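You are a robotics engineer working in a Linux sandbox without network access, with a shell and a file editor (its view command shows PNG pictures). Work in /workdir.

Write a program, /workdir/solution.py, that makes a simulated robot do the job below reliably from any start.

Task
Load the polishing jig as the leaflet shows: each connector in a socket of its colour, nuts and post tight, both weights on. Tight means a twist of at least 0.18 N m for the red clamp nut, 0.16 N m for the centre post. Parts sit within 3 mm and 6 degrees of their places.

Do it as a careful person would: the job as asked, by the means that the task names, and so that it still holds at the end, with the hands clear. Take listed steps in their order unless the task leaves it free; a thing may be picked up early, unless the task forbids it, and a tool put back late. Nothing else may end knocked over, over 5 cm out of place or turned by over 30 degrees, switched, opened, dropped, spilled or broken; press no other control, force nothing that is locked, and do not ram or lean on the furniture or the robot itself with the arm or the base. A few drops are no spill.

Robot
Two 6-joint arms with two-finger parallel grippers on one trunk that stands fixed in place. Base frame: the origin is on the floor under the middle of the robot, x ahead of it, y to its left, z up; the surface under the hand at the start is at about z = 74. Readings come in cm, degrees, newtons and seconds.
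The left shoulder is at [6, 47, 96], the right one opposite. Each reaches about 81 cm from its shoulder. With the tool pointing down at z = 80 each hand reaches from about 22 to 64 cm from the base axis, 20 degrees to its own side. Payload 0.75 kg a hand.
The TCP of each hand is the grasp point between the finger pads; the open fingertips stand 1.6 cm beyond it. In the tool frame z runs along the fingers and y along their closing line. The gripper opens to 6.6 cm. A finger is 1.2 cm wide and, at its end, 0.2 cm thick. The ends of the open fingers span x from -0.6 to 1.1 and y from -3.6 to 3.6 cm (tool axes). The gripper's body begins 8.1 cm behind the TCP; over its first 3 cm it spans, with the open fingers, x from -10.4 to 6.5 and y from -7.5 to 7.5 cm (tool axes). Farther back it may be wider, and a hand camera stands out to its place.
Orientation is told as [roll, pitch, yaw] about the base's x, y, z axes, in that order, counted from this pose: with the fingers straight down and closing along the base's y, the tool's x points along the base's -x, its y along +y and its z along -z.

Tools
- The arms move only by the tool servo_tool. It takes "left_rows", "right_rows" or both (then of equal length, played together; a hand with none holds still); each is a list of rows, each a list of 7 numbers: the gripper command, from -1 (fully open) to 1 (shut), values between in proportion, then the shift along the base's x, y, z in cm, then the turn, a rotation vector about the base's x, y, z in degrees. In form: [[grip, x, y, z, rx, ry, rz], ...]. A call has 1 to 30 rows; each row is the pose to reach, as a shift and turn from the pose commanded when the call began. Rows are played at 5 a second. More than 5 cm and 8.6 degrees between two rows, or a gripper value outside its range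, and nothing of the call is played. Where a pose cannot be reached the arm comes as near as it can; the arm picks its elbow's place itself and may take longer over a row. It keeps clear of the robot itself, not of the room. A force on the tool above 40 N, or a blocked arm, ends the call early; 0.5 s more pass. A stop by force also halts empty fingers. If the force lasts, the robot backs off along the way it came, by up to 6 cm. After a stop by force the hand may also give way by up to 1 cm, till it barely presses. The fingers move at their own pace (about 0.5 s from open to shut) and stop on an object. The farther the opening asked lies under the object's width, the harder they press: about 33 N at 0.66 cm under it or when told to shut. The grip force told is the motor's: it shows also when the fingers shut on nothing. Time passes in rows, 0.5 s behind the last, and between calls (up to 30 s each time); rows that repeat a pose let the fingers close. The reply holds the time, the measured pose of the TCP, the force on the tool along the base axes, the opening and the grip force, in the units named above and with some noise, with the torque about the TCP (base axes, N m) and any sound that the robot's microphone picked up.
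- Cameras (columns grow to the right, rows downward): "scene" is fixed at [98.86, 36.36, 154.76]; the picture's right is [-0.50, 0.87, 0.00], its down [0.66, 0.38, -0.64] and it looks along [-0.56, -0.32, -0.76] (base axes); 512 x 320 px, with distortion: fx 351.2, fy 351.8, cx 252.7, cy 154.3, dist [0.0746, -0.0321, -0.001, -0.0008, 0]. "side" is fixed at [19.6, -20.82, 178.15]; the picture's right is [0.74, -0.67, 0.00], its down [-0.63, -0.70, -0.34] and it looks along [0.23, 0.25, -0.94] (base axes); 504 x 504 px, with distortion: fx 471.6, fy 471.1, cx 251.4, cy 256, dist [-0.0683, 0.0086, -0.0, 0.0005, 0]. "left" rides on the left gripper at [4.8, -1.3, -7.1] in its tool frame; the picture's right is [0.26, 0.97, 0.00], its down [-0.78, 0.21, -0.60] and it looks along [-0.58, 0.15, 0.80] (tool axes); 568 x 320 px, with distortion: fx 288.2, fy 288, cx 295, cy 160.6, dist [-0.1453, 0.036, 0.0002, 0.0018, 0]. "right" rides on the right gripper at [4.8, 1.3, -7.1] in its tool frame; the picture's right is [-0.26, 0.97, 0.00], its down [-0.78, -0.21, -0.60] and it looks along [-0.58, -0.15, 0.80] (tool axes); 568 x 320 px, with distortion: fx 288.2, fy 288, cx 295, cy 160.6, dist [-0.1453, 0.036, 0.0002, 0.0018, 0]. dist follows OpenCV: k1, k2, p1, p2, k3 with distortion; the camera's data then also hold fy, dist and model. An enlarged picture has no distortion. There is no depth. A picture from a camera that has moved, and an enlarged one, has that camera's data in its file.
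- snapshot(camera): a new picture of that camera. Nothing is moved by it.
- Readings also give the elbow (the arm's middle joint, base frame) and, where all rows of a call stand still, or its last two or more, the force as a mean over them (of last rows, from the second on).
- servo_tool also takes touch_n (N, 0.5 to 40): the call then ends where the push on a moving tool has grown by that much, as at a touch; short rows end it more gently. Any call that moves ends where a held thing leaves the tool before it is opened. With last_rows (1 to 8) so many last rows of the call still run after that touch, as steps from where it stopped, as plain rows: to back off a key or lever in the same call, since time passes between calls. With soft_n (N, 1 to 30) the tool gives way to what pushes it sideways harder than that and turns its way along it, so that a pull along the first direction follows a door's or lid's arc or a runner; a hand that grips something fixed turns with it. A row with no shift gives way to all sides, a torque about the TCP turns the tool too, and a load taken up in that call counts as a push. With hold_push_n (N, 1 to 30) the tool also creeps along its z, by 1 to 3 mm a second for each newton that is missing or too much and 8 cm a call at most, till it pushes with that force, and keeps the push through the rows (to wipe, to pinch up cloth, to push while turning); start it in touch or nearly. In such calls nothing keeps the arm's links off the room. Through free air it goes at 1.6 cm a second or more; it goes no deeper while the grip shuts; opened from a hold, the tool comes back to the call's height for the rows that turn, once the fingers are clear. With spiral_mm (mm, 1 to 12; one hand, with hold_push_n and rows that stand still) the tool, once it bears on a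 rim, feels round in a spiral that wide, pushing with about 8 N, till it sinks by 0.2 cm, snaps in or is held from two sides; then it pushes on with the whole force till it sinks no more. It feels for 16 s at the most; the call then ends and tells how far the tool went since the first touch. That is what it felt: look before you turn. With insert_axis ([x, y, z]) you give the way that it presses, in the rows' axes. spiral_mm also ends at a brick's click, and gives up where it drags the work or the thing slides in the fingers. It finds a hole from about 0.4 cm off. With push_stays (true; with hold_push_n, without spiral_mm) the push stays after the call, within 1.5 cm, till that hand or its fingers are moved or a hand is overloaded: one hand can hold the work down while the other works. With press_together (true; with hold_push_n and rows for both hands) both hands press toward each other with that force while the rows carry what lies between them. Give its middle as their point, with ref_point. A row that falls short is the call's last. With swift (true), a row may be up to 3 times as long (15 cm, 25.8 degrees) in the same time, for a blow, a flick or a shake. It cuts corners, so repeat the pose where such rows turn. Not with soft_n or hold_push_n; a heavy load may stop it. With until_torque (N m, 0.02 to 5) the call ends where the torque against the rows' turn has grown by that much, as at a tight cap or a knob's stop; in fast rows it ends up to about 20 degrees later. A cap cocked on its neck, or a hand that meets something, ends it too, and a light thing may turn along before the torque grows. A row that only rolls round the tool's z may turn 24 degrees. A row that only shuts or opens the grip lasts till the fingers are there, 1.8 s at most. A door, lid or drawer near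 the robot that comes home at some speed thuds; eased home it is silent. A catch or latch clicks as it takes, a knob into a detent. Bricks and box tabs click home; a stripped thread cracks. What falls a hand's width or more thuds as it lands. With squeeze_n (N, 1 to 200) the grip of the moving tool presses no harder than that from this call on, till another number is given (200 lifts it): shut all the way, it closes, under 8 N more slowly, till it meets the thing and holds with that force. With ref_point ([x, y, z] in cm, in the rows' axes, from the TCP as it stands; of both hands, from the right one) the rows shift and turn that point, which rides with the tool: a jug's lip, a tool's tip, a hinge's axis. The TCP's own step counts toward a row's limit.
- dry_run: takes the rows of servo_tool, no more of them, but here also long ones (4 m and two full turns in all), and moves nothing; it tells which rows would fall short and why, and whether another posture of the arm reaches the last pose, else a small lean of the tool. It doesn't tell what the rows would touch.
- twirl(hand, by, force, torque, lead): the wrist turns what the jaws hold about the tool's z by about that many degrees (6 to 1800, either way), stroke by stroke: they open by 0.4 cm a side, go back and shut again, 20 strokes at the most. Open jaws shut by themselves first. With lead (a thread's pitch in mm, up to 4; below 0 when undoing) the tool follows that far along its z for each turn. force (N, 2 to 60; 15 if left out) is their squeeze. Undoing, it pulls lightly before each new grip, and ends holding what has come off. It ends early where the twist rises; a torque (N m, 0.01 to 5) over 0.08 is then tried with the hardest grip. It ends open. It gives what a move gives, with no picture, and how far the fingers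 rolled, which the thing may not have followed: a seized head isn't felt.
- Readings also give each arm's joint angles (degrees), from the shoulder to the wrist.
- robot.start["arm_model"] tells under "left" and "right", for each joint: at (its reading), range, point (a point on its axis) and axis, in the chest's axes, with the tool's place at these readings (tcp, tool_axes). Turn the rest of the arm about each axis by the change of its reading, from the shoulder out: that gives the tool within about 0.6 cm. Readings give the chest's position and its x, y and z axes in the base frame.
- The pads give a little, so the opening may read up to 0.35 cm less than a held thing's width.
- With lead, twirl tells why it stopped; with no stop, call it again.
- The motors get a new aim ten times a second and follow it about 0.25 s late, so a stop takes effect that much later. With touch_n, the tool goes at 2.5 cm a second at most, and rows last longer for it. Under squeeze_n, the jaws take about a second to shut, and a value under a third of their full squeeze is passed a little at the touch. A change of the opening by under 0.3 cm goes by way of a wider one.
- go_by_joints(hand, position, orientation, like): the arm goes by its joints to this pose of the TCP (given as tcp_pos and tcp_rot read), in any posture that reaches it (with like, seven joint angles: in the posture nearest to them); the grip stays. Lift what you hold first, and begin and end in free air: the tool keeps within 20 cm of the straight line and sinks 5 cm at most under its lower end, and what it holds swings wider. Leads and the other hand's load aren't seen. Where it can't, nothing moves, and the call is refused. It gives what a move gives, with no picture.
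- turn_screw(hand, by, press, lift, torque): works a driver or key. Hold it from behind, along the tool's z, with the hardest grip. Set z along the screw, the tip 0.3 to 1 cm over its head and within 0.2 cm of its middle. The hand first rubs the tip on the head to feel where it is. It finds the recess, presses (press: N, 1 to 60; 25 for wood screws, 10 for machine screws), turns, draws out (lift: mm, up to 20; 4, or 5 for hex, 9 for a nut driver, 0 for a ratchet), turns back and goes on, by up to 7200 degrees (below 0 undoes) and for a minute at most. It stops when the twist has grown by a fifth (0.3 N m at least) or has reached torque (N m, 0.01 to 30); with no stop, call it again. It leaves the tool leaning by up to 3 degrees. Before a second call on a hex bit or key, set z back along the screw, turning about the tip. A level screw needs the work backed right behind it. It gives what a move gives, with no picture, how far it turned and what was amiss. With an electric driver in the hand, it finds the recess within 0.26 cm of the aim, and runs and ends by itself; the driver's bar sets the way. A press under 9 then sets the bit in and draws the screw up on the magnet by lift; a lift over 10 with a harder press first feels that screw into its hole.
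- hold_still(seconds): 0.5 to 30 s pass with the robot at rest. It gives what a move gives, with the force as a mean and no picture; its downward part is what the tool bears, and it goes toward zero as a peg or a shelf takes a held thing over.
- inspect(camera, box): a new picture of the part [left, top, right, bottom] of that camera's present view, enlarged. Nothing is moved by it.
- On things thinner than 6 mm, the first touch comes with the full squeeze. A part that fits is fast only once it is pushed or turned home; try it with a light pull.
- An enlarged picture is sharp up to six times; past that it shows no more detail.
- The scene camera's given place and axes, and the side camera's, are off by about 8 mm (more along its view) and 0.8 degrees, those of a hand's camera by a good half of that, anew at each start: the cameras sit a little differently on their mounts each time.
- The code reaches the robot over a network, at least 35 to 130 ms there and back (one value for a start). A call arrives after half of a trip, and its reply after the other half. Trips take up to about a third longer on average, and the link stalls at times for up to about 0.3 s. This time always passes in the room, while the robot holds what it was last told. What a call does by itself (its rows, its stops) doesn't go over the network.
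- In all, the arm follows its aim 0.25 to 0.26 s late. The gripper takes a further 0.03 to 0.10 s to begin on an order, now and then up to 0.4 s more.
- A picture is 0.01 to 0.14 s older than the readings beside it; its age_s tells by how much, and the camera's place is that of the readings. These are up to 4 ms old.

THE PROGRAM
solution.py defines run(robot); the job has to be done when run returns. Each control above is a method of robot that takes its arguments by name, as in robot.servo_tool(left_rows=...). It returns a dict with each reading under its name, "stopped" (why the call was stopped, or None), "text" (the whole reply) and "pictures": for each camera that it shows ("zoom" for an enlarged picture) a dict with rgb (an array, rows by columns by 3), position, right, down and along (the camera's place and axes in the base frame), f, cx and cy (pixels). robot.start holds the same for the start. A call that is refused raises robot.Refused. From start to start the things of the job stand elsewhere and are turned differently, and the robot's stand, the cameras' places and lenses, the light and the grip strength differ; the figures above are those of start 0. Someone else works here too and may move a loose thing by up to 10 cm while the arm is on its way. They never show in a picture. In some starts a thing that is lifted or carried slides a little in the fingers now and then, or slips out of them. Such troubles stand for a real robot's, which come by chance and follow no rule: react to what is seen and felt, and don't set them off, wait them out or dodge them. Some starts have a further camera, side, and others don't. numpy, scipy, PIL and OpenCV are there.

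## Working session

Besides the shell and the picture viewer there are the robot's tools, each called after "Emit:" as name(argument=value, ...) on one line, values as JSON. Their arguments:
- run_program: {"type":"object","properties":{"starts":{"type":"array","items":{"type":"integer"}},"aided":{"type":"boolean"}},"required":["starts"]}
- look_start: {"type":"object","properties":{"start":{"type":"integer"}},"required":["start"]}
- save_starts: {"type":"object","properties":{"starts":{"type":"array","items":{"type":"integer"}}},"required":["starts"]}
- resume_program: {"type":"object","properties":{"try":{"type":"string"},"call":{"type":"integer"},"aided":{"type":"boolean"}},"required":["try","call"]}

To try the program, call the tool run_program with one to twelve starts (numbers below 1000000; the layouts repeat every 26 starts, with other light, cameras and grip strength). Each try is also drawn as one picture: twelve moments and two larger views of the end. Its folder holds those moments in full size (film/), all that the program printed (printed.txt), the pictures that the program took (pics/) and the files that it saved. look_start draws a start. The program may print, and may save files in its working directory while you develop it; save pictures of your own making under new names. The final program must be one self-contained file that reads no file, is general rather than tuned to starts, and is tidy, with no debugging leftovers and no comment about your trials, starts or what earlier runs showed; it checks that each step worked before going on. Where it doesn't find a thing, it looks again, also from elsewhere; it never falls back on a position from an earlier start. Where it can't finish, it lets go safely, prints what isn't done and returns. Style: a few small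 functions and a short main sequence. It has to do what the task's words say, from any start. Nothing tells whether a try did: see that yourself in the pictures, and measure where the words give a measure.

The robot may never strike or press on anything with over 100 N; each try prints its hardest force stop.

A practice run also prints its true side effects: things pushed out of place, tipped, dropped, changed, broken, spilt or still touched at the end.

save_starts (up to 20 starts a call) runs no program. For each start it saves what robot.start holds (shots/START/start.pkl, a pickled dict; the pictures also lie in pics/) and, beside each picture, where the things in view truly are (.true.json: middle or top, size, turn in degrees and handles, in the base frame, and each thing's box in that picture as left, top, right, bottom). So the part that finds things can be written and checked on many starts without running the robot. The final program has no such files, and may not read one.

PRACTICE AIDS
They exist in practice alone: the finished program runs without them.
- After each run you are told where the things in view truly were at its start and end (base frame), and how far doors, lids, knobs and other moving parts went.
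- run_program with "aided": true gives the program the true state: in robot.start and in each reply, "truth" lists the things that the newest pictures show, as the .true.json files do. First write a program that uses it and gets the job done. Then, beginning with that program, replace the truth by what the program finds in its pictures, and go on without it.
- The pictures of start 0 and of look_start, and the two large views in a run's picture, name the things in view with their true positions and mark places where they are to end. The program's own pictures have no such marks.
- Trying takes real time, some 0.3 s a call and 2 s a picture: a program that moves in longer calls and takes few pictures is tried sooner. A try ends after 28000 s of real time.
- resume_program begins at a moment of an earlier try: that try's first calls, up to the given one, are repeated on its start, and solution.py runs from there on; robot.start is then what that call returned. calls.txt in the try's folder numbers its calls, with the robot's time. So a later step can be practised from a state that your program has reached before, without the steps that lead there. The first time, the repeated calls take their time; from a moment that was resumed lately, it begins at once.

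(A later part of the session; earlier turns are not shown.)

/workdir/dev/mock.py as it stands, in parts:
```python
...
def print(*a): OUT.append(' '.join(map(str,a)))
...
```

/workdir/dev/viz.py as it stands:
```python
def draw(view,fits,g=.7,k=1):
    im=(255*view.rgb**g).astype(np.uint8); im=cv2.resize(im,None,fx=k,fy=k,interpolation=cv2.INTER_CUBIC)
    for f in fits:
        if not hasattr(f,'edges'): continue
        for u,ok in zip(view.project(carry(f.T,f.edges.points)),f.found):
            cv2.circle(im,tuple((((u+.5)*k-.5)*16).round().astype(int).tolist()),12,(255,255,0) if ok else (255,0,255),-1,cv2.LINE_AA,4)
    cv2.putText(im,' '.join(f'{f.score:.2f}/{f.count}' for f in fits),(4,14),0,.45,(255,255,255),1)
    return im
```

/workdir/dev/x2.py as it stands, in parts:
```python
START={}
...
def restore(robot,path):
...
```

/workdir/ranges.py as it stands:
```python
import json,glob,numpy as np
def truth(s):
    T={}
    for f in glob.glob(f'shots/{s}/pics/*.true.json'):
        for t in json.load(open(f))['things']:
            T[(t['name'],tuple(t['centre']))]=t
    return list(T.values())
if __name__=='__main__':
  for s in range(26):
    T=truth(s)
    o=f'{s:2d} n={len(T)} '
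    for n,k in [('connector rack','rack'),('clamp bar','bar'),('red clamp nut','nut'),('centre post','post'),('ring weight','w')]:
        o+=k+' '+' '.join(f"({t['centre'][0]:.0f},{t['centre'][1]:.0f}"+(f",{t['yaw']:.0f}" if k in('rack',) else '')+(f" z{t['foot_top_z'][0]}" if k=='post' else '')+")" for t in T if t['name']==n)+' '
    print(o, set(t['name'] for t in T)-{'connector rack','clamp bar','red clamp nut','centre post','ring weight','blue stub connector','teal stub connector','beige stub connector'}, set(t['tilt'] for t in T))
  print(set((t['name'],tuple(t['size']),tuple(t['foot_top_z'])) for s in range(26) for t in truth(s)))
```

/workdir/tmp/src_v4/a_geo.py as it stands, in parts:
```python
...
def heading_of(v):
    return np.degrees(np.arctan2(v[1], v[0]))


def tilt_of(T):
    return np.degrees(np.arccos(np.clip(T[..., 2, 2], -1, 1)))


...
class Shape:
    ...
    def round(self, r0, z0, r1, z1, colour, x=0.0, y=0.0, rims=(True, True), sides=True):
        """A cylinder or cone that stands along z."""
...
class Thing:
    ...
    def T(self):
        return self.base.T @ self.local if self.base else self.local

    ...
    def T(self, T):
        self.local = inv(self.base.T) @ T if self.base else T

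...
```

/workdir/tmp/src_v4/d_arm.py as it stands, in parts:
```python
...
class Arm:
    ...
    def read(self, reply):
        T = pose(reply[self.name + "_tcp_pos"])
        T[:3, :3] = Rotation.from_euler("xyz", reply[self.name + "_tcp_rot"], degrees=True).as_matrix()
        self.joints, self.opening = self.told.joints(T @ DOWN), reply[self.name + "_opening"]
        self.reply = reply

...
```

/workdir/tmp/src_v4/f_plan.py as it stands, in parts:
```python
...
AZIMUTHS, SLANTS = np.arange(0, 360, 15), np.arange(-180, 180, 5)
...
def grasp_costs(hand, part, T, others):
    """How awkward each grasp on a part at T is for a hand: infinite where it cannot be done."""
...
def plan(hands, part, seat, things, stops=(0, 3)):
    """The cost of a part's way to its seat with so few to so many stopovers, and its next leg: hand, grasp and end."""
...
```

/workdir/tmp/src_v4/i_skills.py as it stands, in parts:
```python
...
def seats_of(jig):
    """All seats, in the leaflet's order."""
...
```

```bash
cd /workdir; ls tries 2>/dev/null | tail -5; cat dev/t.sh dev/tr.py dev/show.py dev/calls.py dev/env.py dev/hook.py; ls -d */ ; ls -d runs/028* 2>/dev/null
```

```text
#!/bin/bash
# t.sh RUN from_call to_call
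awk -v a=$2 -v b=$3 '{if (match($0,/ c[0-9]+/)) c=substr($0,RSTART+2,RLENGTH-2)+0; if (c>=a && c<=b) print}' /workdir/runs/$1/trace.txt | grep -v '^> stroke' | awk '/orbit/{s=$0; gsub(/[\[\]]/," ",s); split(s,w," "); printf "%s/%s ",w[4],w[7]; next}{print}' | sed 's/  */ /g; s/\[ /[/g' | cut -c1-${4:-260}
exec(open('/workdir/dev/env.py').read())
run,name=sys.argv[1:3]
for c in eval(sys.argv[3]): print(c,*[t[1:] for t in true_at(run,c,name)])
exec(open('/workdir/dev/env.py').read())
ims=[]; args=sys.argv[1:]; cols=int(args.pop()) if args[-1].isdigit() else 4
for run,idx in zip(args[::2],args[1::2]):
    for i in eval(idx):
        p=load(run,i)
        for v in p.views:
            if hasattr(p,'fit'): im=drawn(v,named(p.shape),p.fit,p.others,f'{i} c{p.log} {p.score:.2f}/{p.count}')
            else: im=(255*v.rgb**.8).astype(np.uint8); cv2.putText(im,f'{i} c{p.log}',(4,14),0,.5,(255,255,255),1)
            ims.append(im)
w=min(568,1500//cols); mont(ims,cols,'/workdir/tmp/m.png',(w,int(w*.63)))
exec(open('/workdir/dev/env.py').read())
run,a,b=sys.argv[1],int(sys.argv[2]),int(sys.argv[3]); L=log(run)['log']
def rd(o,n):
    T=pose(o[n+'_tcp_pos']); T[:3,:3]=Rotation.from_euler('xyz',o[n+'_tcp_rot'],degrees=True).as_matrix(); return T@DOWN
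aim={}
for i,c in enumerate(L[:b]):
    kw,o=c['kw'],c['o']
    if c['call']=='go_by_joints':
        T=pose(kw['position']); T[:3,:3]=Rotation.from_euler('xyz',kw['orientation'],degrees=True).as_matrix(); aim[kw['hand']]=T@DOWN
    for n in('left','right'):
        if n+'_rows' in kw:
            r=np.array(kw[n+'_rows']); aim[n]=nudge(aim[n],r[-1,1:]) if not o['stopped'] else rd(o,n); K=Linkage(1 if n=='right' else -1); q=K.joints(rd(o,n))
            if i+1>=a: print(i+1,n[0],len(r),f'{o["time_s"]:.1f} g{r[-1,0]:.1f}',np.array(o[n+'_tcp_pos']),'q',q.round(2),'lead',K.joints(aim[n])-q,'F',np.round(o[n+'_ft_force']).astype(int),o[n+'_opening'],(o['stopped'] or '')[:60],*[l for l in o['text'].split('\n') if ':' not in l or 'short' in l])
    if i+1>=a and c['call']=='inspect': print(i+1,'pic')
import sys,pickle,time,glob,os; sys.path.insert(0,'/workdir/dev'); sys.path.insert(0,'/workdir'); from mont import mont

for f in sorted(glob.glob('/workdir/src/*.py'))+['/workdir/dev/viz.py']: exec(compile(open(f).read(),f,'exec'))
np.set_printoptions(precision=2, suppress=True, linewidth=200)
RUNS={}
def log(run):
    if run not in RUNS: RUNS[run]=pickle.load(open(f'/workdir/runs/{run}/log.pkl','rb'))
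    return RUNS[run]
PALMS={'palm1':palm_shape(1),'palm-1':palm_shape(-1)}
def named(n): return jaws(float(n)) if not isinstance(n,str) else SHAPES.get(n) or PALMS.get(n) or STAND.shape
def load(run,i):
    p=dict(log(run)['pics'][i]); p['views']=[View(dict(rgb=cv2.imdecode(v['raw'] if 'raw' in v else np.fromfile(f'/workdir/runs/{run}/blob.bin',np.uint8,v['at'][1],offset=v['at'][0]),1),f=v['f'],cx=v['centre'][0],cy=v['centre'][1]),v['T']) for v in p.get('views',[p])]
    p['others']=[Thing(named(n),T,n) for n,T in p.get('others',[]) if n is not None]
    return type('P',(),p)
exec('def drawn('+open('/workdir/dev/hook.py').read().split('def drawn(')[1].split('def note(')[0])
def true_at(run,c,name=None,near=None):
    L=log(run)['log']
    while not L[c-1].get('truth') or not pickle.loads(L[c-1]['truth']): c-=1
    return [(t['name'][:12],t['centre'],t['tilt'],t['yaw']) for t in pickle.loads(L[c-1]['truth']) if (name is None or name in t['name']) and (near is None or norm(np.array(t['centre'][:2])-near)<3)]

import pickle,time,os
np.set_printoptions(precision=2, suppress=True, linewidth=200)
LOG=[];PICS=[]
_print=print; _TR=open('trace.txt','w',buffering=1)
def print(*a):
    _print(*a,file=_TR)
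    if str(a[0]).startswith(('Trouble','Stopped','The jig','cpu')): _print(f'c{len(LOG)}',*a)
class Spy:
    def __init__(s,r): s.r=r; s.start=r.start; s.Refused=r.Refused; s.n=0
    def __getattr__(s,k):
        f=getattr(s.r,k)
        def g(**kw):
            o=f(**kw); s.n+=1
            LOG.append(dict(call=k,kw=kw,o={a:b for a,b in o.items() if a not in('pictures','truth')},truth=pickle.dumps(o.get('truth')) if k=='inspect' else None))
            return o
        return g
def dump(**kw): pickle.dump(dict(log=LOG,pics=PICS,**kw),open('log.pkl','wb'))
def drawn(view,shape,T,others,label):
    im=(255*view.rgb**.8).astype(np.uint8); e=Edges(view,shape,T,others)
    if len(e.pixels)>2:
        e.seek(2)
        for u,ok in zip(e.pixels,e.found(np.zeros(6))):
            cv2.circle(im,tuple((u*16).round().astype(int).tolist()),10,(255,255,0) if ok else (255,0,255),-1,cv2.LINE_AA,4)
    cv2.putText(im,label,(4,14),0,.5,(255,255,255),1); return im
_BLOB=open('blob.bin','wb')
def keep(v):
    b=cv2.imencode('.png',(v.rgb*255).round().astype(np.uint8))[1].tobytes(); at=_BLOB.tell(); _BLOB.write(b); _BLOB.flush()
    return dict(at=(at,len(b)),T=v.T,f=v.f,centre=v.centre)
def note(views,shape,guess,doubt,others,f):
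    raw=keep
    PICS.append(dict(views=[raw(v) for v in views],guess=guess,doubt=doubt,shape=name_of(shape),others=[(name_of(t.shape),t.T) for t in others],fit=f.T,score=f.score,count=f.count,log=len(LOG)))
    print(f'    #{len(PICS)-1} c{len(LOG)} {name_of(shape)}{"*"*len(views)} {f.score:.2f}/{f.count}',gap(f.T,guess))
_find=find; DEPTH=[0]
def find(views,shape,guess,doubt,others=(),*a,**k):
    DEPTH[0]+=1; f=_find(views,shape,guess,doubt,others,*a,**k); DEPTH[0]-=1
    if not DEPTH[0]: note(views,shape,guess,doubt,others,f)
    return f
def snap(v,**k):
    PICS.append(dict(views=[keep(v)],log=len(LOG),**k))

def name_of(shape):
    for k,v in {**SHAPES,'stand':STAND.shape}.items():
        if v is shape: return k
    if len(shape.firsts)==4 and shape.low[2]<-20: return 'palm%d'%(1 if shape.skin[shape.skin[:,0]>6,1].mean()>0 else -1)
    return round(2*np.abs(shape.skin[np.abs(shape.skin[:,2]-TIP[2])<.02,1]).min(),2) if (np.abs(shape.skin[:,2]-TIP[2])<.02).any() else None

_ov=Overview.__init__
def _ovi(s,eye,*a):
    _ov(s,eye,*a); h=isinstance(eye,Hand); snap(s.view,shape='overview',**(dict(tool=eye.tool,opening=eye.opening,side=eye.side) if h else {})); print(f'  #{len(PICS)-1} overview',eye.name,eye.tool[:3,3] if h else '')
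Overview.__init__=_ovi
__pycache__/
dev/
pics/
runs/
shots/
src/
start0/
tmp/
runs/028_start0
runs/028_start1
runs/028_start11
runs/028_start14
runs/028_start17
runs/028_start2
runs/028_start23
runs/028_start25
runs/028_start3
runs/028_start5
runs/028_start7
runs/028_start9
```

```bash
cd /workdir; grep -n "Trouble\|Stopped\|^==" runs/028_start17/trace.txt | cut -c1-160; echo; grep -n "Trouble\|Stopped\|^==" runs/028_start11/trace.txt | cut -c1-160; echo;  grep -n "Trouble\|Stopped\|^==" runs/028_start7/trace.txt | cut -c1-160
```

```text
90:== a blue connector c121 t225.8
123:== a blue connector c187 tNone
153:== a beige connector c242 tNone
183:== a beige connector c289 tNone
219:== a teal connector c357 tNone
243:== a teal connector c393 tNone
282:== the bar on the blue connectors c470 tNone
288:Trouble with the bar on the blue connectors: the arm was stopped in row 7 (left hand): the held thing left the tool; the commanded pose is now the measured 
301:Trouble with the bar on the blue connectors: the part is not where it was.
323:Trouble with the bar on the blue connectors: it slipped out.
346:Trouble with the bar on the blue connectors: the arm was stopped in row 8 (left hand): the held thing left the tool; the commanded pose is now the measured 
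363:Trouble with the bar on the blue connectors: no way to reach it.
368:Trouble with the bar on the blue connectors: no way to reach it.
373:Trouble with the bar on the blue connectors: no way to reach it.
374:Stopped by dev

94:== a blue connector c132 t265.6
106:Trouble with a blue connector: the part is not where it was.
125:Trouble with a blue connector: the fingers missed it.
154:== a blue connector c241 tNone
178:== a beige connector c285 tNone
208:== a beige connector c328 tNone
232:== a teal connector c365 tNone
256:== a teal connector c405 tNone
301:== the bar on the blue connectors c500 tNone
324:== the bar on the beige connectors c537 tNone
347:== the bar on the teal connectors c575 tNone
370:== the nut at the blue connectors c608 tNone
465:== the nut at the beige connectors c776 tNone
566:== the nut at the teal connectors c942 tNone
568:Trouble with the nut at the teal connectors: no way to reach it.
573:Trouble with the nut at the teal connectors: no way to reach it.
578:Trouble with the nut at the teal connectors: no way to reach it.
583:Trouble with the nut at the teal connectors: no way to reach it.
588:Trouble with the nut at the teal connectors: no way to reach it.
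589:Stopped by dev

91:== a blue connector c123 t242.7
121:== a blue connector c180 tNone
145:== a beige connector c223 tNone
175:== a beige connector c272 tNone
199:== a teal connector c310 tNone
233:== a teal connector c358 tNone
269:== the bar on the blue connectors c422 tNone
292:== the bar on the beige connectors c470 tNone
315:== the bar on the teal connectors c514 tNone
338:== the nut at the blue connectors c559 tNone
461:== the nut at the beige connectors c812 tNone
555:== the nut at the teal connectors c1029 tNone
655:== the centre post c1205 tNone
661:Trouble with the centre post: the part is not where it was.
755:== the lower weight c1405 tNone
760:Trouble with the lower weight: the part is not where it was.
777:Trouble with the lower weight: the part is not where it was.
794:Trouble with the lower weight: the part is not where it was.
811:Trouble with the lower weight: the part is not where it was.
829:Trouble with the lower weight: the part is not where it was.
846:Trouble with the lower weight: the part is not where it was.
847:Stopped by dev
```

```bash
cd /workdir; dev/t.sh 028_start17 470 800 300; python3 dev/tr.py 028_start17 bar '[470,480,490,500,520,540,560,580,600,620]'
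```

```text
 #191 c470 teal* 0.83/183 [-0.01 -0.03 -0.05 0.47 -0.21 0.54]
 < gauge c470 0.05
 < stands c470 True
CHECKPOINT s6 470
== the bar on the blue connectors c470 tNone
 < clearing_leg c470 None
 < next_leg c470 cpu 93
> pick c471 left bar az0 sl15 [49.03 33.43 74.01] tilt 0
 #192 c474 bar* 0.94/312 [0.04 0. -0.13 0.71 0.56 0.29]
 #193 c476 bar* 0.78/312 [-0.01 0.04 0.01 0.23 -0.18 -0.16]
Trouble with the bar on the blue connectors: the arm was stopped in row 7 (left hand): the held thing left the tool; the commanded pose is now the measured one.
> recover c485 
> survey c490 ['bar']
 #194 overview left [25.02 20.23 106.17]
 #195 overview left [40.03 10.09 106.06]
 #196 c496 bar* 0.90/249 [0.05 0.19 -0.1 0.06 -0.02 -0.75]
 #197 c496 bar* 0.53/174 [0.51 0. -0.11 -13.2 6.56 -0.74]
THINGS blue[58.3, -3.1, 76.2]/0 beige[54.3, -0.6, 76.2]/0 teal[54.1, -9.1, 76.2]/0 blue[58.2, -6.9, 76.2]/0 beige[50.9, -2.5, 76.2]/0 teal[50.8, -7.1, 76.2]/0 nut[63.6, -17.6, 74.0]/0 bar[41.6, 15.0, 74.0]/0 bar[61.0, 16.3, 74.0]/0 weight[37.9, -26.7, 74.0]/0 weight[37.6, -13.8, 73.9]/0 post[39.9, -
 < clearing_leg c497 None
 < next_leg c497 cpu 101
> pick c497 left bar az0 sl15 [48.99 33.38 74. ] tilt 0
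 #198 c500 bar* 0.98/312 [0.08 0.04 -0.12 0.77 0.63 0.21]
 #199 c502 bar* 0.01/310 [-0. -0.01 -0. 0.01 -0. 0. ]
Trouble with the bar on the blue connectors: the part is not where it was.
> recover c502 
> survey c507 ['bar']
 #200 overview left [25.04 20.05 106.38]
 #201 overview left [39.9 9.98 106.06]
 #202 c513 bar* 0.77/311 [0.02 0.07 -0.05 0.07 -0.05 -0.48]
 #203 c513 bar* 0.61/303 [-0.66 -0.19 0. 2.4 -5.66 -0.34]
THINGS blue[58.3, -3.1, 76.2]/0 beige[54.3, -0.6, 76.2]/0 teal[54.1, -9.1, 76.2]/0 blue[58.2, -6.9, 76.2]/0 beige[50.9, -2.5, 76.2]/0 teal[50.8, -7.1, 76.2]/0 nut[63.6, -17.6, 74.0]/0 bar[41.6, 15.0, 74.0]/0 bar[61.0, 16.3, 74.0]/0 weight[37.9, -26.7, 74.0]/0 weight[37.6, -13.8, 73.9]/0 post[39.9, -
 < clearing_leg c515 None
 < next_leg c515 cpu 109
> pick c515 left bar az0 sl15 [50.91 28.12 74. ] tilt 0
 #204 c518 bar* 0.90/312 [-0.01 0.05 -0.12 0.59 0.4 0.2 ]
 #205 c520 bar* 0.80/311 [0.02 0.03 0. 0.15 -0.15 -0.08]
 #206 c526 bar* 0.89/227 [-0.03 0.01 0.07 -0.17 -0.53 -0.1 ]
> set_down c526 [30.5 0. 74. ] tilt 0
 #207 c528 bar* 0.92/224 [-0.05 -0.01 -0.19 -0.22 0.31 0.27]
 #208 c536 bar* 0.92/310 [-0.05 -0. -0.04 -0.73 0.06 -0.02]
 < clearing_leg c536 None
 < next_leg c536 cpu 116
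> pick c536 left bar az180 sl20 [41.59 15.02 74.01] tilt 0
 #209 c539 bar* 0.72/312 [0.15 -0.01 -0.16 -0.04 -0.03 -0.04]
 #210 c541 bar* 0.88/310 [0.05 0.02 -0.01 -0.28 -0.22 -0.02]
Trouble with the bar on the blue connectors: it slipped out.
> recover c546 
> survey c551 ['bar']
 #211 overview left [25.01 19.9 106.11]
 #212 c555 bar* 0.98/307 [0.35 -0.1 -0.35 0.1 -0.12 0.28]
 #213 c555 bar* 0.43/291 [-0.01 0.5 -0.09 0.02 0.02 0.15]
THINGS blue[58.3, -3.1, 76.2]/0 beige[54.3, -0.6, 76.2]/0 teal[54.1, -9.1, 76.2]/0 blue[58.2, -6.9, 76.2]/0 beige[50.9, -2.5, 76.2]/0 teal[50.8, -7.1, 76.2]/0 nut[63.6, -17.6, 74.0]/0 bar[61.0, 16.3, 74.0]/0 weight[37.9, -26.7, 74.0]/0 weight[37.6, -13.8, 73.9]/0 post[39.9, -1.0, 74.0]/0 nut[52.3, -
 < clearing_leg c556 None
 < next_leg c556 cpu 124
> pick c556 left bar az0 sl20 [41.7 14.46 74.01] tilt 0
 #214 c559 bar* 0.71/312 [0.11 0.05 -0.16 -0. -0.09 0.01]
 #215 c561 bar* 0.87/309 [0.04 0.01 -0.01 -0.28 -0.25 -0.08]
 #216 c566 bar* 0.97/228 [0.1 0.04 0.09 -0.46 -0.09 0.36]
> set_down c566 [35. -6. 74.] tilt 0
 #217 c568 bar* 0.98/225 [0.01 -0. -0.2 -0.14 -0.22 -0.23]
 #218 c576 bar* 0.90/311 [-0.02 -0.01 -0.04 -0.71 -0.03 -0.03]
 < clearing_leg c576 None
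 < next_leg c576 cpu 130
> pick c576 left bar az195 sl30 [61.01 16.34 74. ] tilt 0
 #219 c580 bar* 0.99/304 [0.08 -0.24 -0.07 -0.23 0.02 -0.08]
 #220 c582 bar* 0.99/304 [0.02 -0. 0.02 -0.16 -0.27 -0.1 ]
 #221 c588 bar* 0.96/227 [0.05 -0.13 0.15 -1.32 0.85 1.13]
> set_down c588 [29. 16.5 74. ] tilt 0
Trouble with the bar on the blue connectors: the arm was stopped in row 8 (left hand): the held thing left the tool; the commanded pose is now the measured one.
> recover c589 
> survey c595 ['bar']
 #222 overview left [24.9 20.23 106.28]
 #223 c599 bar* 0.75/289 [0.03 0.14 0.16 0.01 0.05 1.32]
 #224 c599 bar* 0.53/288 [0.35 0.09 -0.08 -0.76 -8.79 1.44]
THINGS blue[58.3, -3.1, 76.2]/0 beige[54.3, -0.6, 76.2]/0 teal[54.1, -9.1, 76.2]/0 blue[58.2, -6.9, 76.2]/0 beige[50.9, -2.5, 76.2]/0 teal[50.8, -7.1, 76.2]/0 nut[63.6, -17.6, 74.0]/0 weight[37.9, -26.7, 74.0]/0 weight[37.6, -13.8, 73.9]/0 post[39.9, -1.0, 74.0]/0 nut[52.3, -22.2, 77.1]/156 nut[52.9
 < clearing_leg c601 None
 < next_leg c601 cpu 137
> pick c601 left bar az210 sl30 [62.04 16.27 74. ] tilt 0
 #225 c604 bar* 0.99/303 [0.13 -0.07 -0.02 -0.15 -0.22 -0.07]
 #226 c606 bar* 0.99/303 [0.02 -0.02 0.02 -0.05 -0.02 -0.05]
 #227 c612 bar* 0.95/217 [0.28 -0.54 -0.01 -0.9 2.2 0.75]
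> set_down c612 [29. 16.5 74. ] tilt 0
 #228 c615 bar* 0.83/216 [-0.03 0.02 0.02 0.6 1.49 -0.83]
 #229 c626 bar* 0.85/312 [0.04 -0.01 -0.1 -3.49 -0.52 0.39]
 < clearing_leg c626 None
Trouble with the bar on the blue connectors: no way to reach it.
> recover c626 
> survey c633 []
THINGS blue[58.3, -3.1, 76.2]/0 beige[54.3, -0.6, 76.2]/0 teal[54.1, -9.1, 76.2]/0 blue[58.2, -6.9, 76.2]/0 beige[50.9, -2.5, 76.2]/0 teal[50.8, -7.1, 76.2]/0 nut[63.6, -17.6, 74.0]/0 weight[37.9, -26.7, 74.0]/0 weight[37.6, -13.8, 73.9]/0 post[39.9, -1.0, 74.0]/0 nut[52.3, -22.2, 77.1]/156 nut[52.9
 < clearing_leg c633 None
Trouble with the bar on the blue connectors: no way to reach it.
> recover c633 
> survey c635 []
THINGS blue[58.3, -3.1, 76.2]/0 beige[54.3, -0.6, 76.2]/0 teal[54.1, -9.1, 76.2]/0 blue[58.2, -6.9, 76.2]/0 beige[50.9, -2.5, 76.2]/0 teal[50.8, -7.1, 76.2]/0 nut[63.6, -17.6, 74.0]/0 weight[37.9, -26.7, 74.0]/0 weight[37.6, -13.8, 73.9]/0 post[39.9, -1.0, 74.0]/0 nut[52.3, -22.2, 77.1]/156 nut[52.9
 < clearing_leg c635 None
Trouble with the bar on the blue connectors: no way to reach it.
Stopped by dev
cpu 154 pics 230
470 ([62.0, 18.4, 74.4], 0, -96.0) ([42.5, 16.6, 74.4], 0, -1.0) ([49.5, 35.1, 74.4], 0, -114.0)
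480 ([62.0, 18.4, 74.4], 0, -96.0) ([42.5, 16.6, 74.4], 0, -1.0) ([49.5, 35.1, 74.4], 0, -114.0)
490 ([62.0, 18.4, 74.4], 0, -96.0) ([42.5, 16.6, 74.4], 0, -1.0) ([49.5, 35.1, 74.4], 0, -114.0)
500 ([62.0, 18.4, 74.4], 0, -96.0) ([42.5, 16.6, 74.4], 0, -1.0) ([49.5, 35.1, 74.4], 0, -115.0)
520 ([62.0, 18.4, 74.4], 0, -96.0) ([42.5, 16.6, 74.4], 0, -1.0) ([51.5, 29.9, 74.4], 0, -114.0)
540 ([62.0, 18.4, 74.4], 0, -96.0) ([42.5, 16.6, 74.4], 0, -1.0) ([31.6, 1.4, 74.4], 0, -178.0)
560 ([62.0, 18.4, 74.4], 0, -96.0) ([42.6, 16.1, 74.4], 0, 2.0) ([31.6, 1.4, 74.4], 0, -178.0)
580 ([62.0, 18.4, 74.4], 0, -96.0) ([36.3, -4.6, 74.4], 0, 1.0) ([31.6, 1.4, 74.4], 0, -178.0)
600 ([63.0, 18.4, 74.4], 0, -93.0) ([36.3, -4.6, 74.4], 0, 1.0) ([31.6, 1.4, 74.4], 0, -178.0)
620 ([30.2, 17.9, 77.7], 1, -179.0) ([36.3, -4.6, 74.4], 0, 1.0) ([31.6, 1.4, 74.4], 0, -178.0)
```

```bash
cd /workdir; dev/t.sh 028_start7 1205 1240 300;  dev/t.sh 028_start7 1400 1520 300
```

```text
 #329 c1205 nut** 0.82/588 [0.01 -0.01 0.01 0.2 0.19 0. ]
 < gauge c1205 0.04
 < stands c1205 True
CHECKPOINT s12 1205
== the centre post c1205 tNone
 < clearing_leg c1205 None
 < next_leg c1205 cpu 120
> pick c1205 right post az195 sl35 [57.92 -34.47 74. ] tilt 0
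 #330 c1210 post* 0.70/305 [0.11 -0.16 -0.14 -0.22 -0.22 -0.03]
 #331 c1212 post* 0.54/308 [0.01 -0.04 0.02 0.25 0.22 0.01]
Trouble with the centre post: the part is not where it was.
> recover c1212 
> survey c1217 ['post']
 #332 overview left [25.12 20.02 106.61]
 #333 overview left [39.99 9.85 106.8 ]
 #334 overview left [29.57 45. 105.9 ]
 #335 overview left [45.11 25.14 106.84]
 #336 overview left [24.69 54.85 105.94]
 #337 c1232 post* 0.00/0 [0. 0. 0. 0. 0. 0.]
 #338 c1232 post* 0.00/0 [0. 0. 0. 0. 0. 0.]
 #339 c1233 post* 0.00/0 [0. 0. 0. 0. 0. 0.]
 #340 overview left [39.95 30.07 106.77]
 #341 overview left [25.03 4.93 106.9 ]
 #342 overview right [25.21 -20.03 106.21]
 #343 overview right [40. -9.99 106.13]
 #373 c1403 jig* 1.00/90 [0.08 0.02 -0.02 0.06 -0.07 -0.01]
 #374 c1404 jig* 0.89/562 [0.05 -0.03 -0.06 0.05 0.04 -0.01]
 #375 c1405 post** 0.82/671 [0.01 -0.01 0.06 0.08 0.04 -0. ]
 < gauge c1405 0.17
 < stands c1405 True
CHECKPOINT s13 1405
== the lower weight c1405 tNone
 < clearing_leg c1405 None
 < next_leg c1405 cpu 135
> pick c1406 right weight az60 sl35 [54.73 -23.8 73.94] tilt 0
 #376 c1410 weight* 0.49/200 [0.02 -0.21 0.2 1.31 -0.23 0.04]
Trouble with the lower weight: the part is not where it was.
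> recover c1410 
> survey c1416 ['weight']
 #377 overview left [24.85 19.93 106.26]
 #378 overview left [40.02 9.98 106.32]
 #379 overview left [29.7 45.04 105.9 ]
 #380 overview left [45.17 25.07 106.32]
 #381 overview left [24.66 54.89 105.85]
 #382 overview left [40.09 30.02 106.41]
 #383 overview left [25.02 4.95 106.34]
 #384 overview right [25.07 -20.12 106.24]
 #385 c1440 weight* 0.77/203 [-0.02 0.01 0.15 0.02 0.08 0.01]
THINGS blue[54.2, 3.9, 76.2]/0 beige[46.8, 4.4, 76.2]/0 teal[46.8, -0.3, 76.2]/0 blue[54.1, 0.1, 76.2]/0 beige[50.2, 6.3, 76.2]/0 teal[50.0, -2.2, 76.2]/0 weight[60.4, -12.7, 73.9]/0 bar[48.4, -1.2, 78.7]/0 bar[48.5, 5.4, 78.7]/0 bar[54.2, 2.0, 78.7]/0 nut[48.4, -1.2, 79.5]/0 nut[54.2, 2.0, 79.5]/0 
 < clearing_leg c1441 None
 < next_leg c1441 cpu 139
> pick c1441 right weight az330 sl35 [54.74 -23.76 73.94] tilt 0
 #386 c1445 weight* 0.49/200 [-0.01 -0.25 0.18 1.19 -0.14 -0.02]
Trouble with the lower weight: the part is not where it was.
> recover c1445 
> survey c1451 ['weight']
 #387 overview left [25.01 20.12 106.34]
 #388 overview left [39.93 9.89 106.23]
 #389 overview left [29.65 45.01 105.84]
 #390 overview left [44.99 25.03 106.29]
 #391 overview left [24.66 54.89 105.78]
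 #392 overview left [40.04 30.08 106.37]
 #393 overview left [25.09 4.98 106.35]
 #394 overview right [24.91 -20.04 106.21]
 #395 c1475 weight* 0.78/203 [0.14 0.1 0.14 0.01 0.08 0.01]
THINGS blue[54.2, 3.9, 76.2]/0 beige[46.8, 4.4, 76.2]/0 teal[46.8, -0.3, 76.2]/0 blue[54.1, 0.1, 76.2]/0 beige[50.2, 6.3, 76.2]/0 teal[50.0, -2.2, 76.2]/0 weight[60.4, -12.7, 73.9]/0 bar[48.4, -1.2, 78.7]/0 bar[48.5, 5.4, 78.7]/0 bar[54.2, 2.0, 78.7]/0 nut[48.4, -1.2, 79.5]/0 nut[54.2, 2.0, 79.5]/0 
 < clearing_leg c1476 None
 < next_leg c1476 cpu 143
> pick c1476 right weight az330 sl35 [54.72 -23.76 73.94] tilt 0
 #396 c1480 weight* 0.46/199 [-0.01 -0.31 0.23 0.94 -0.3 -0.08]
Trouble with the lower weight: the part is not where it was.
> recover c1480 
> survey c1486 ['weight']
 #397 overview left [25.07 19.98 106.26]
 #398 overview left [40. 9.95 106.18]
 #399 overview left [29.62 45.04 105.85]
 #400 overview left [45.05 25.13 106.29]
 #401 overview left [24.65 54.91 105.9 ]
 #402 overview left [40.1 30.17 106.33]
 #403 overview left [24.9 4.91 106.3 ]
 #404 overview right [25.14 -20.11 106.24]
 #405 c1510 weight* 0.83/203 [-0.04 0.11 0.13 0.01 0.09 0. ]
THINGS blue[54.2, 3.9, 76.2]/0 beige[46.8, 4.4, 76.2]/0 teal[46.8, -0.3, 76.2]/0 blue[54.1, 0.1, 76.2]/0 beige[50.2, 6.3, 76.2]/0 teal[50.0, -2.2, 76.2]/0 weight[60.4, -12.7, 73.9]/0 bar[48.4, -1.2, 78.7]/0 bar[48.5, 5.4, 78.7]/0 bar[54.2, 2.0, 78.7]/0 nut[48.4, -1.2, 79.5]/0 nut[54.2, 2.0, 79.5]/0 
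 < clearing_leg c1511 None
 < next_leg c1511 cpu 147
> pick c1511 right weight az60 sl35 [54.71 -23.77 73.94] tilt 0
 #406 c1515 weight* 0.46/200 [-0.08 -0.32 0.24 0.79 -0.22 0.11]
Trouble with the lower weight: the part is not where it was.
> recover c1515 
```

```bash
cd /workdir; python3 dev/calls.py 028_start17 474 486 | cut -c1-330;  python3 dev/calls.py 028_start17 541 547| cut -c1-330; python3 dev/calls.py 028_start17 582 590| cut -c1-330; python3 dev/show.py 028_start17 '[192,193,206,207,209,210,221,227]' 4
```

```text
474 pic
475 l 6 660.0 g0.1 [49.76 33.78 78.63] q [ 25.46  34.92  96.43 -26.73  49.98 105.47] lead [-0.29 -0.03 -0.5   0.08  0.25 -0.24] F [-1  1  3] 3.07 
476 pic
477 l 6 662.0 g0.1 [50.04 34.38 76.21] q [ 24.61  37.97  96.55 -28.15  46.78 106.71] lead [-0.22 -0.1  -0.35  0.05  0.17 -0.52] F [-1 -1  2] 3.07 
478 l 3 663.1 g0.1 [50.04 34.38 76.21] q [ 24.65  38.    96.53 -28.26  46.84 106.35] lead [-0.03 -1.57 -0.48  0.01  0.33 -0.22] F [ 3 -1 -1] 3.07 
479 l 1 663.9 g0.1 [50.05 34.39 76.22] q [ 24.63  38.01  96.48 -28.23  46.9  106.4 ] lead [ 0.03 -1.56 -0.45 -0.12  0.34  0.01] F [ 1 -1 -1] 3.07 
480 l 1 664.6 g0.1 [50.03 34.39 76.23] q [ 24.64  37.97  96.53 -28.24  46.89 106.42] lead [-0.   -1.51 -0.55  0.15  0.44 -0.29] F [ 1  0 -2] 3.07 
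481 l 1 665.4 g0.1 [50.02 34.4  76.24] q [ 24.64  37.99  96.47 -28.18  47.03 106.36] lead [ 0.01 -1.56 -0.44 -0.15  0.28 -0.2 ] F [ 0  0 -1] 3.07 
482 l 1 666.1 g0.1 [50.03 34.4  76.25] q [ 24.63  37.94  96.55 -28.23  46.9  106.4 ] lead [ 0.02 -1.5  -0.57 -0.04  0.51 -0.28] F [ 2 -1 -2] 3.07 
483 l 1 666.9 g0.1 [50.03 34.4  76.26] q [ 24.63  37.93  96.55 -28.22  46.92 106.39] lead [ 0.01 -1.53 -0.5   0.12  0.43 -0.28] F [ 2 -1 -1] 3.07 
484 l 2 668.1 g1.0 [50.03 34.41 76.28] q [ 24.66  37.92  96.53 -28.33  47.01 106.58] lead [-0.02 -1.53 -0.48  0.23  0.34 -0.47] F [ 1  0 -1] 1.75 
485 l 7 670.1 g1.0 [50.06 34.48 79.53] q [ 24.69  33.69  96.74 -27.19  50.35 104.9 ] lead [0. 0. 0. 0. 0. 0.] F [-1  0  1] 0.0 stopped in row 7 (left hand): the held thing left the tool; 
486 l 2 671.3 g0.1 [50.05 34.48 79.52] q [ 24.69  33.69  96.77 -27.2   50.33 104.92] lead [-0.01  0.   -0.03  0.01  0.02 -0.02] F [-1  1  0] 3.1 
541 pic
542 l 6 786.1 g0.1 [42.46 15.11 76.18] q [ 47.75  35.82 102.34 -34.91  29.04  70.49] lead [-0.2  -0.37 -0.35 -0.48 -0.51  0.57] F [-3  4  2] 3.15 
543 l 3 787.2 g0.1 [42.36 15.29 76.13] q [ 47.73  35.82 102.33 -34.42  29.61  70.4 ] lead [ 0.03 -1.52 -0.49  0.02  0.46 -0.26] F [ 0 -2 -2] 3.15 
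544 l 1 788.0 g0.1 [42.32 15.34 76.12] q [ 47.73  35.8  102.38 -34.32  29.72  70.32] lead [ 0.01 -1.5  -0.54 -0.19  0.37 -0.26] F [ 0 -1 -2] 3.15 
545 l 2 789.1 g1.0 [42.33 15.38 76.14] q [ 47.73  35.81 102.25 -34.16  30.03  70.14] lead [ 0.02 -1.51 -0.42 -0.35  0.06 -0.08] F [0 1 1] 1.75 
546 l 7 791.1 g1.0 [42.59 15.25 79.31] q [ 47.77  31.88 101.75 -31.26  33.71  66.75] lead [-0.16 -2.73 -0.44  0.03  0.19 -0.14] F [ 0  0 -3] 0.0 
547 l 2 792.3 g0.1 [42.62 15.28 79.44] q [ 47.77  31.73 101.75 -31.38  33.89  66.81] lead [-0.16 -2.58 -0.43  0.14 -0.   -0.19] F [ 1 -1 -4] 3.1 
582 pic
583 l 6 867.9 g-0.2 [61.5  18.11 74.96] q [ 20.79  64.23  46.66  25.63  57.82 -74.22] lead [ 0.21 -0.27 -0.89  0.3  -0.2   0.26] F [-10   4   4] 3.86 
584 l 3 869.0 g-0.2 [61.47 18.02 75.06] q [ 20.82  64.12  46.72  25.86  57.84 -74.21] lead [-0.02 -1.52 -0.56  0.25  0.44 -0.29] F [ 4 -1 -1] 3.85 
585 l 1 869.8 g-0.2 [61.46 18.02 75.06] q [ 20.82  64.1   46.78  25.87  57.81 -74.22] lead [ 0.01 -1.59 -0.56  0.13  0.47  0.06] F [ 3  0 -1] 3.85 
586 l 2 871.0 g1.0 [61.3  18.05 75.09] q [ 20.82  64.14  46.55  25.77  58.57 -74.02] lead [ 0.01 -1.64 -0.33  0.23 -0.29 -0.14] F [ 0  0 -1] 1.76 
587 l 7 872.9 g1.0 [61.17 18.02 77.89] q [ 20.95  61.03  47.14  24.84  61.02 -72.59] lead [ 0.02 -3.   -0.3  -0.14  0.19  0.49] F [10 -4 -4] 1.76 
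588 pic
589 l 17 875.2 g1.0 [58.56 16.75 80.34] q [ 23.27  55.32  53.17  23.47  62.11 -81.44] lead [0. 0. 0. 0. 0. 0.] F [-8  5  1] 0.0 stopped in row 8 (left hand): the held thing left the tool; 
590 l 2 876.4 g0.1 [58.75 16.7  80.4 ] q [ 23.26  55.4   52.94  23.47  61.8  -81.29] lead [ 0.01 -0.08  0.23  0.    0.31 -0.15] F [-2  1  1] 3.1 
```

View /workdir/tmp/m.png

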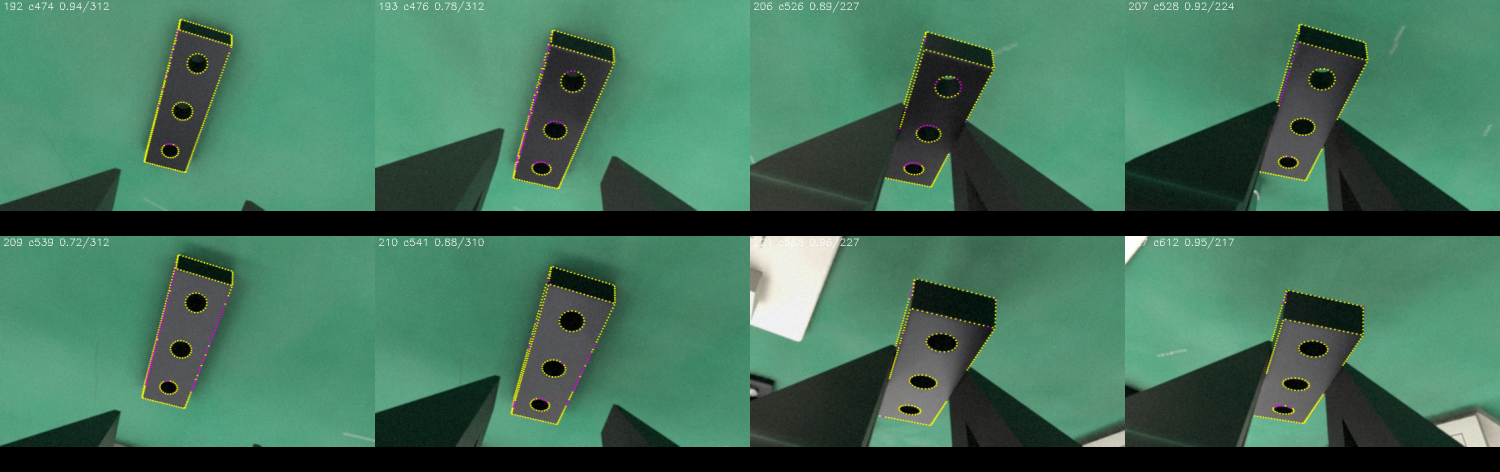

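```bash
cd /workdir; cat dev/mock.py; cat > tmp/t16.py <<'E'
exec(open('/workdir/dev/env.py').read())
src=open('/workdir/dev/x2.py').read(); START={}
exec('def restore('+src.split('def restore(')[1])
hands,things=restore(None,'/workdir/runs/028_start17/state_s6.pkl')
jig=next(t for t in things if t.kind=='jig'); seats=seats_of(jig); seat=seats[6]
print(jig.T[:3,3],heading_of(jig.T[:,0]),seat.T[:3,3])
bars=[t for t in things if t.kind=='bar']
others=[t for t in things if t is not bars[0]]
for h in hands:
    c=grasp_costs(h,bars[0],seat.T,others)
    print(h.name,[(AZIMUTHS[a],SLANTS[c[a].argmin()],round(c[a].min(),1)) for a in range(24) if np.isfinite(c[a].min())])
for b in bars:
    c,h,g,e=plan(hands,b,seat,things); print(b.T[:3,3],c,h.name,AZIMUTHS[g[0]],SLANTS[g[1]],e[:3,3],heading_of(e[:,0]))
    old=b.T; b.T=e
    c,h,g,e=plan(hands,b,seat,things); print('  ',b.T[:3,3],c,h.name,AZIMUTHS[g[0]],SLANTS[g[1]],e[:3,3],heading_of(e[:,0]))
    b.T=old
for t in things: print(t.kind,t.T[:3,3],tilt_of(t.T).round())
E
python3 tmp/t16.py
```

```text
exec(open('/workdir/dev/env.py').read())
from ranges import truth as _truth
JIGS=[(51,2),(51,2),(51,7),(56,2),(51,-8),(51,2),(51,-3),(51,-8),(51,2),(51,-8),(51,2),(51,-8),(56,7),(56,-3),(51,2),(56,-8),(51,-8),(56,-3),(51,-3),(51,2),(51,2),(51,-8),(51,-3),(56,2),(56,-3),(51,2)]
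KIND={'clamp bar':'bar','red clamp nut':'nut','centre post':'post','ring weight':'weight','blue stub connector':'blue','teal stub connector':'teal','beige stub connector':'beige'}
LEAF={0: (69.2, 6.4, 1.9), 1: (68.5, 1.6, -1.8), 2: (67.3, 3.0, -1.1), 3: (71.3, -5.8, 8.8), 4: (65.7, 1.6, -1.4), 5: (67.1, 5.0, -0.5), 6: (70.6, -2.8, 0.1), 7: (71.2, 1.6, 0.6), 8: (69.6, 1.7, 4.2), 9: (69.7, -7.4, -3.0), 10: (69.5, 7.6, -2.3), 11: (69.5, -5.2, -0.7), 12: (74.5, 4.4, 2.1), 13: (73.8, -15.9, 2.3), 14: (70.8, -0.7, 2.0), 15: (74.3, -7.8, 0.0), 16: (67.0, -2.7, 1.0), 17: (74.6, -4.5, 2.0), 18: (69.5, -2.6, -0.1), 19: (70.1, 1.2, -2.2), 20: (68.8, 3.8, 0.2), 21: (67.3, -14.2, -8.8), 22: (68.1, 2.4, -1.1), 23: (72.2, 6.6, 1.1), 24: (75.5, -4.5, 1.4), 25: (69.8, 3.1, 1.4)}
def layout(s):
    jx,jy=JIGS[s]; jig=Thing(SHAPES['jig'],pose((jx,jy,PLATE_TOP)),'jig'); mk=lambda k,x,y,a=0:Thing(SHAPES[k],pose((x,y,TABLE))@spin(2,a),k)
    th=[STAND,jig,mk('leaflet',*LEAF[s]),mk('nut rest',jx-6.5,jy-23.5,90),mk('post rest',jx+1.5,jy-16.5)]; seen=[]
    for t in _truth(s):
        if t['name'] in KIND and all(norm(np.array(t['centre'])-c)>.5 for c in seen):
            seen.append(np.array(t['centre'])); k=KIND[t['name']]; sh=SHAPES[k]
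            th.append(Thing(sh,pose(t['centre'])@spin(2,t['yaw'])@spin(1,t['tilt'])@pose(-(sh.low+sh.high)/2),k))
    C=[t for t in th if t.kind in PLASTIC]; rack=mk('rack',*np.mean([c.T[:2,3] for c in C],0),heading_of(C[0].T[:,0])); th.append(rack)
    for c in C: c.rest_on(rack)
    return th,jig
OUT=[]
class H(Hand):
    def __init__(s,side):
        s.side=side; s.name='LR'[side>0]; s.true=s.told=Linkage(side); s.palm=palm_shape(side); s.joints=s.true.joints(parking(s)); s.opening=OPEN; s.held=None; s.hold=np.eye(4); s.width=0; s.shut=False
        s.mount=pose((4.8,1.3*side,-7.1)); s.mount[:3,:3]=Rotation.from_matrix(np.c_[(-.26*side,.97,0),(-.78,-.21*side,-.6),(-.58,-.15*side,.8)]).as_matrix()
        s.camera=Camera.__new__(Camera); s.camera.lens=np.array([[288.,0,295],[0,288,160],[0,0,1]]); s.camera.dist=np.zeros(5); s.camera.size=np.array([568,320]); s.target=None
    def follow(s,path):
        path=np.array(path); r=np.minimum(path-RANGES[:,0],RANGES[:,1]-path).min()
        fn=sys._getframe(2).f_code.co_name
        if r<-.5: OUT.append(f'[limit{r:.0f} {fn}]')
        others=[t for t in TH if t is not s.held and t is not s.target]; tools=s.true.tool(path)
        for nm,sh in (('f',jaws(round(s.opening,2))),('p',s.palm)):
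            c=clearance(sh,tools,others).min()
            if c<0: OUT.append(f'[{nm}{c:.1f} {fn} {min(others,key=lambda t:clearance(sh,tools,[t]).min()).kind}]')
        s.joints=path[-1]
    def swing(s,j): s.joints=j
    def spot(s,thing,*a): return True
    def feel(s,*a): s.held.T=s.tool@s.hold
    def holds(s): return True
    def unsure(s,T): return SLID
    def tap(s,d): pass
def set_jaws(h,o): h.opening=o if o else h.width
def settle(h,goal,*a): h.follow([h.true.joints(goal)])
def sight_jig(*a): return True
def gauge(h,seat,th): seat.part.T=seat.T; return 0
def slides_home(h,seat,th): settle(h,seat.T@inv(h.hold)); return True
def miss_of(h,seat,th): h.feel(); return 0,0
def orbit(hand,part,start,angle,pace=6):
    c=pose(part.T[:3,3]); hand.follow(hand.true.joints(c@spin(2,np.linspace(0,angle,8))@inv(c)@start)); return .4 if abs(angle)<16 and pace==6 and 0 else 0
def screw(hand,seat,slant,first,last,things):
    part=seat.part; hand.target=part; grasp=lambda azimuth: pose(part.T[:3,3])@spin(2,azimuth)@GRIPS[part.kind].poses[0,slant]
    OUT.append(f'~{hand.name}{first-last}'); set_jaws(hand,gape(GRIPS[part.kind].widths[0])); approach(hand,lambda:grasp(first)@BACK,seat.base,things); glide(hand,grasp(first)); orbit(hand,part,grasp(first),last-first); orbit(hand,part,grasp(last),first-last); glide(hand,hand.tool@BACK)
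_pick,_sd,_leg,_cl=pick,set_down,next_leg,clearing_leg
def clearing_leg(hands,seats,things):
    r=_cl(hands,seats,things)
    if r: OUT.append('!'); return next_leg(hands,seats[0],things,r)
def next_leg(hands,seat,things,r=None):
    h,g,E,p=r=r or _leg(hands,seat,things); o=[t for t in things if t is not p]
    OUT.append(f"{p.kind[:2]}:{h.name}{SLANTS[g[1]]}{'s'*(abs(GRIPS[p.kind].skews[g[0]])//15)}/{grasp_costs(h,p,p.T,o)[g]:.0f}+{grasp_costs(h,p,E,o)[GRIPS[p.kind].square[g[0]],g[1]]:.0f}"+('>' if E[2,3]<PLATE_TOP-.1 or norm(gap(E,seat.T)[:3])>.1 else '')); h.target=p; h.width=GRIPS[p.kind].widths[g[0]]; return r
def set_down(h,E,th):
    p=h.held; _sd(h,E,th); p.T=resting(p,carry(E,GRIPS[p.kind].point),heading_of(E[:,2]),GRIPS[p.kind].lying) if tilt_of(E)>95 else E
def recover(*a): raise Trouble('x')
_p=print
def print(*a): OUT.append(' '.join(map(str,a)))
if __name__=='__main__':
  for s in eval(sys.argv[1]):
    TH,jig=layout(s); hands=[H(-1),H(1)]; OUT.clear(); t0=time.process_time()
    SE=seats_of(jig)
    for k,seat in enumerate(SE):
        try: fill(hands,SE[k:],TH)
        except Trouble:
            p=next(t for t in TH if t.kind==seat.kind and t.base is not jig) if not seat.part else seat.part
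            p.rest_on(jig); p.T=seat.T
            for h in hands: h.held=None; h.joints=h.true.joints(parking(h))
    _p(s,JIGS[s],*OUT,f'cpu {time.process_time()-t0:.0f}',flush=True)
[54.42 -4.89 76.19] -1.3975298599157224 [58.22 -4.98 78.65]
left [(np.int64(30), np.int64(-50), np.float64(7.1)), (np.int64(210), np.int64(50), np.float64(6.3)), (np.int64(225), np.int64(45), np.float64(7.6))]
right [(np.int64(135), np.int64(-45), np.float64(6.9)), (np.int64(150), np.int64(-45), np.float64(5.2)), (np.int64(165), np.int64(-45), np.float64(6.6)), (np.int64(270), np.int64(50), np.float64(9.1)), (np.int64(315), np.int64(40), np.float64(5.1)), (np.int64(330), np.int64(45), np.float64(4.3)), (np.int64(345), np.int64(50), np.float64(4.9))]
[41.59 15.02 74.01] 19.174917 left 180 15 [30.5  0.  74. ] 180.0
   [30.5  0.  74. ] 13.230049 right 270 50 [58.22 -4.98 78.65] 88.60247231758642
[49.03 33.43 74.01] 19.054974 left 0 15 [30.5  0.  74. ] 0.0
   [30.5  0.  74. ] 13.230049 right 90 50 [58.22 -4.98 78.65] -91.3975276824136
[61.01 16.34 74.  ] 22.423515 left 270 25 [30.5  0.  74. ] 0.0
   [30.5  0.  74. ] 13.230049 right 90 50 [58.22 -4.98 78.65] -91.3975276824136
stand [ 5.  0. 74.] 0.0
jig [54.42 -4.89 76.19] 0.0
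leaflet [72.85 -5.66 74.3 ] 0.0
rack [53.29 17.51 74.  ] 0.0
blue [58.27 -3.08 76.19] 0.0
beige [54.27 -0.64 76.19] 0.0
teal [54.06 -9.12 76.19] 0.0
blue [58.17 -6.88 76.19] 0.0
beige [50.93 -2.46 76.19] 0.0
teal [50.82 -7.14 76.19] 0.0
nut [ 63.56 -17.61  73.98] 0.0
bar [41.59 15.02 74.01] 0.0
bar [49.03 33.43 74.01] 0.0
bar [61.01 16.34 74.  ] 0.0
nut rest [ 47.68 -26.24  73.59] 0.0
weight [ 37.9  -26.74  73.96] 0.0
weight [ 37.63 -13.82  73.95] 0.0
post [39.87 -0.99 74.01] 0.0
nut [ 52.33 -22.2   77.14] 156.0
nut [ 52.9  -43.98  73.98] 0.0
post rest [ 57.73 -22.8   74.08] 0.0
```

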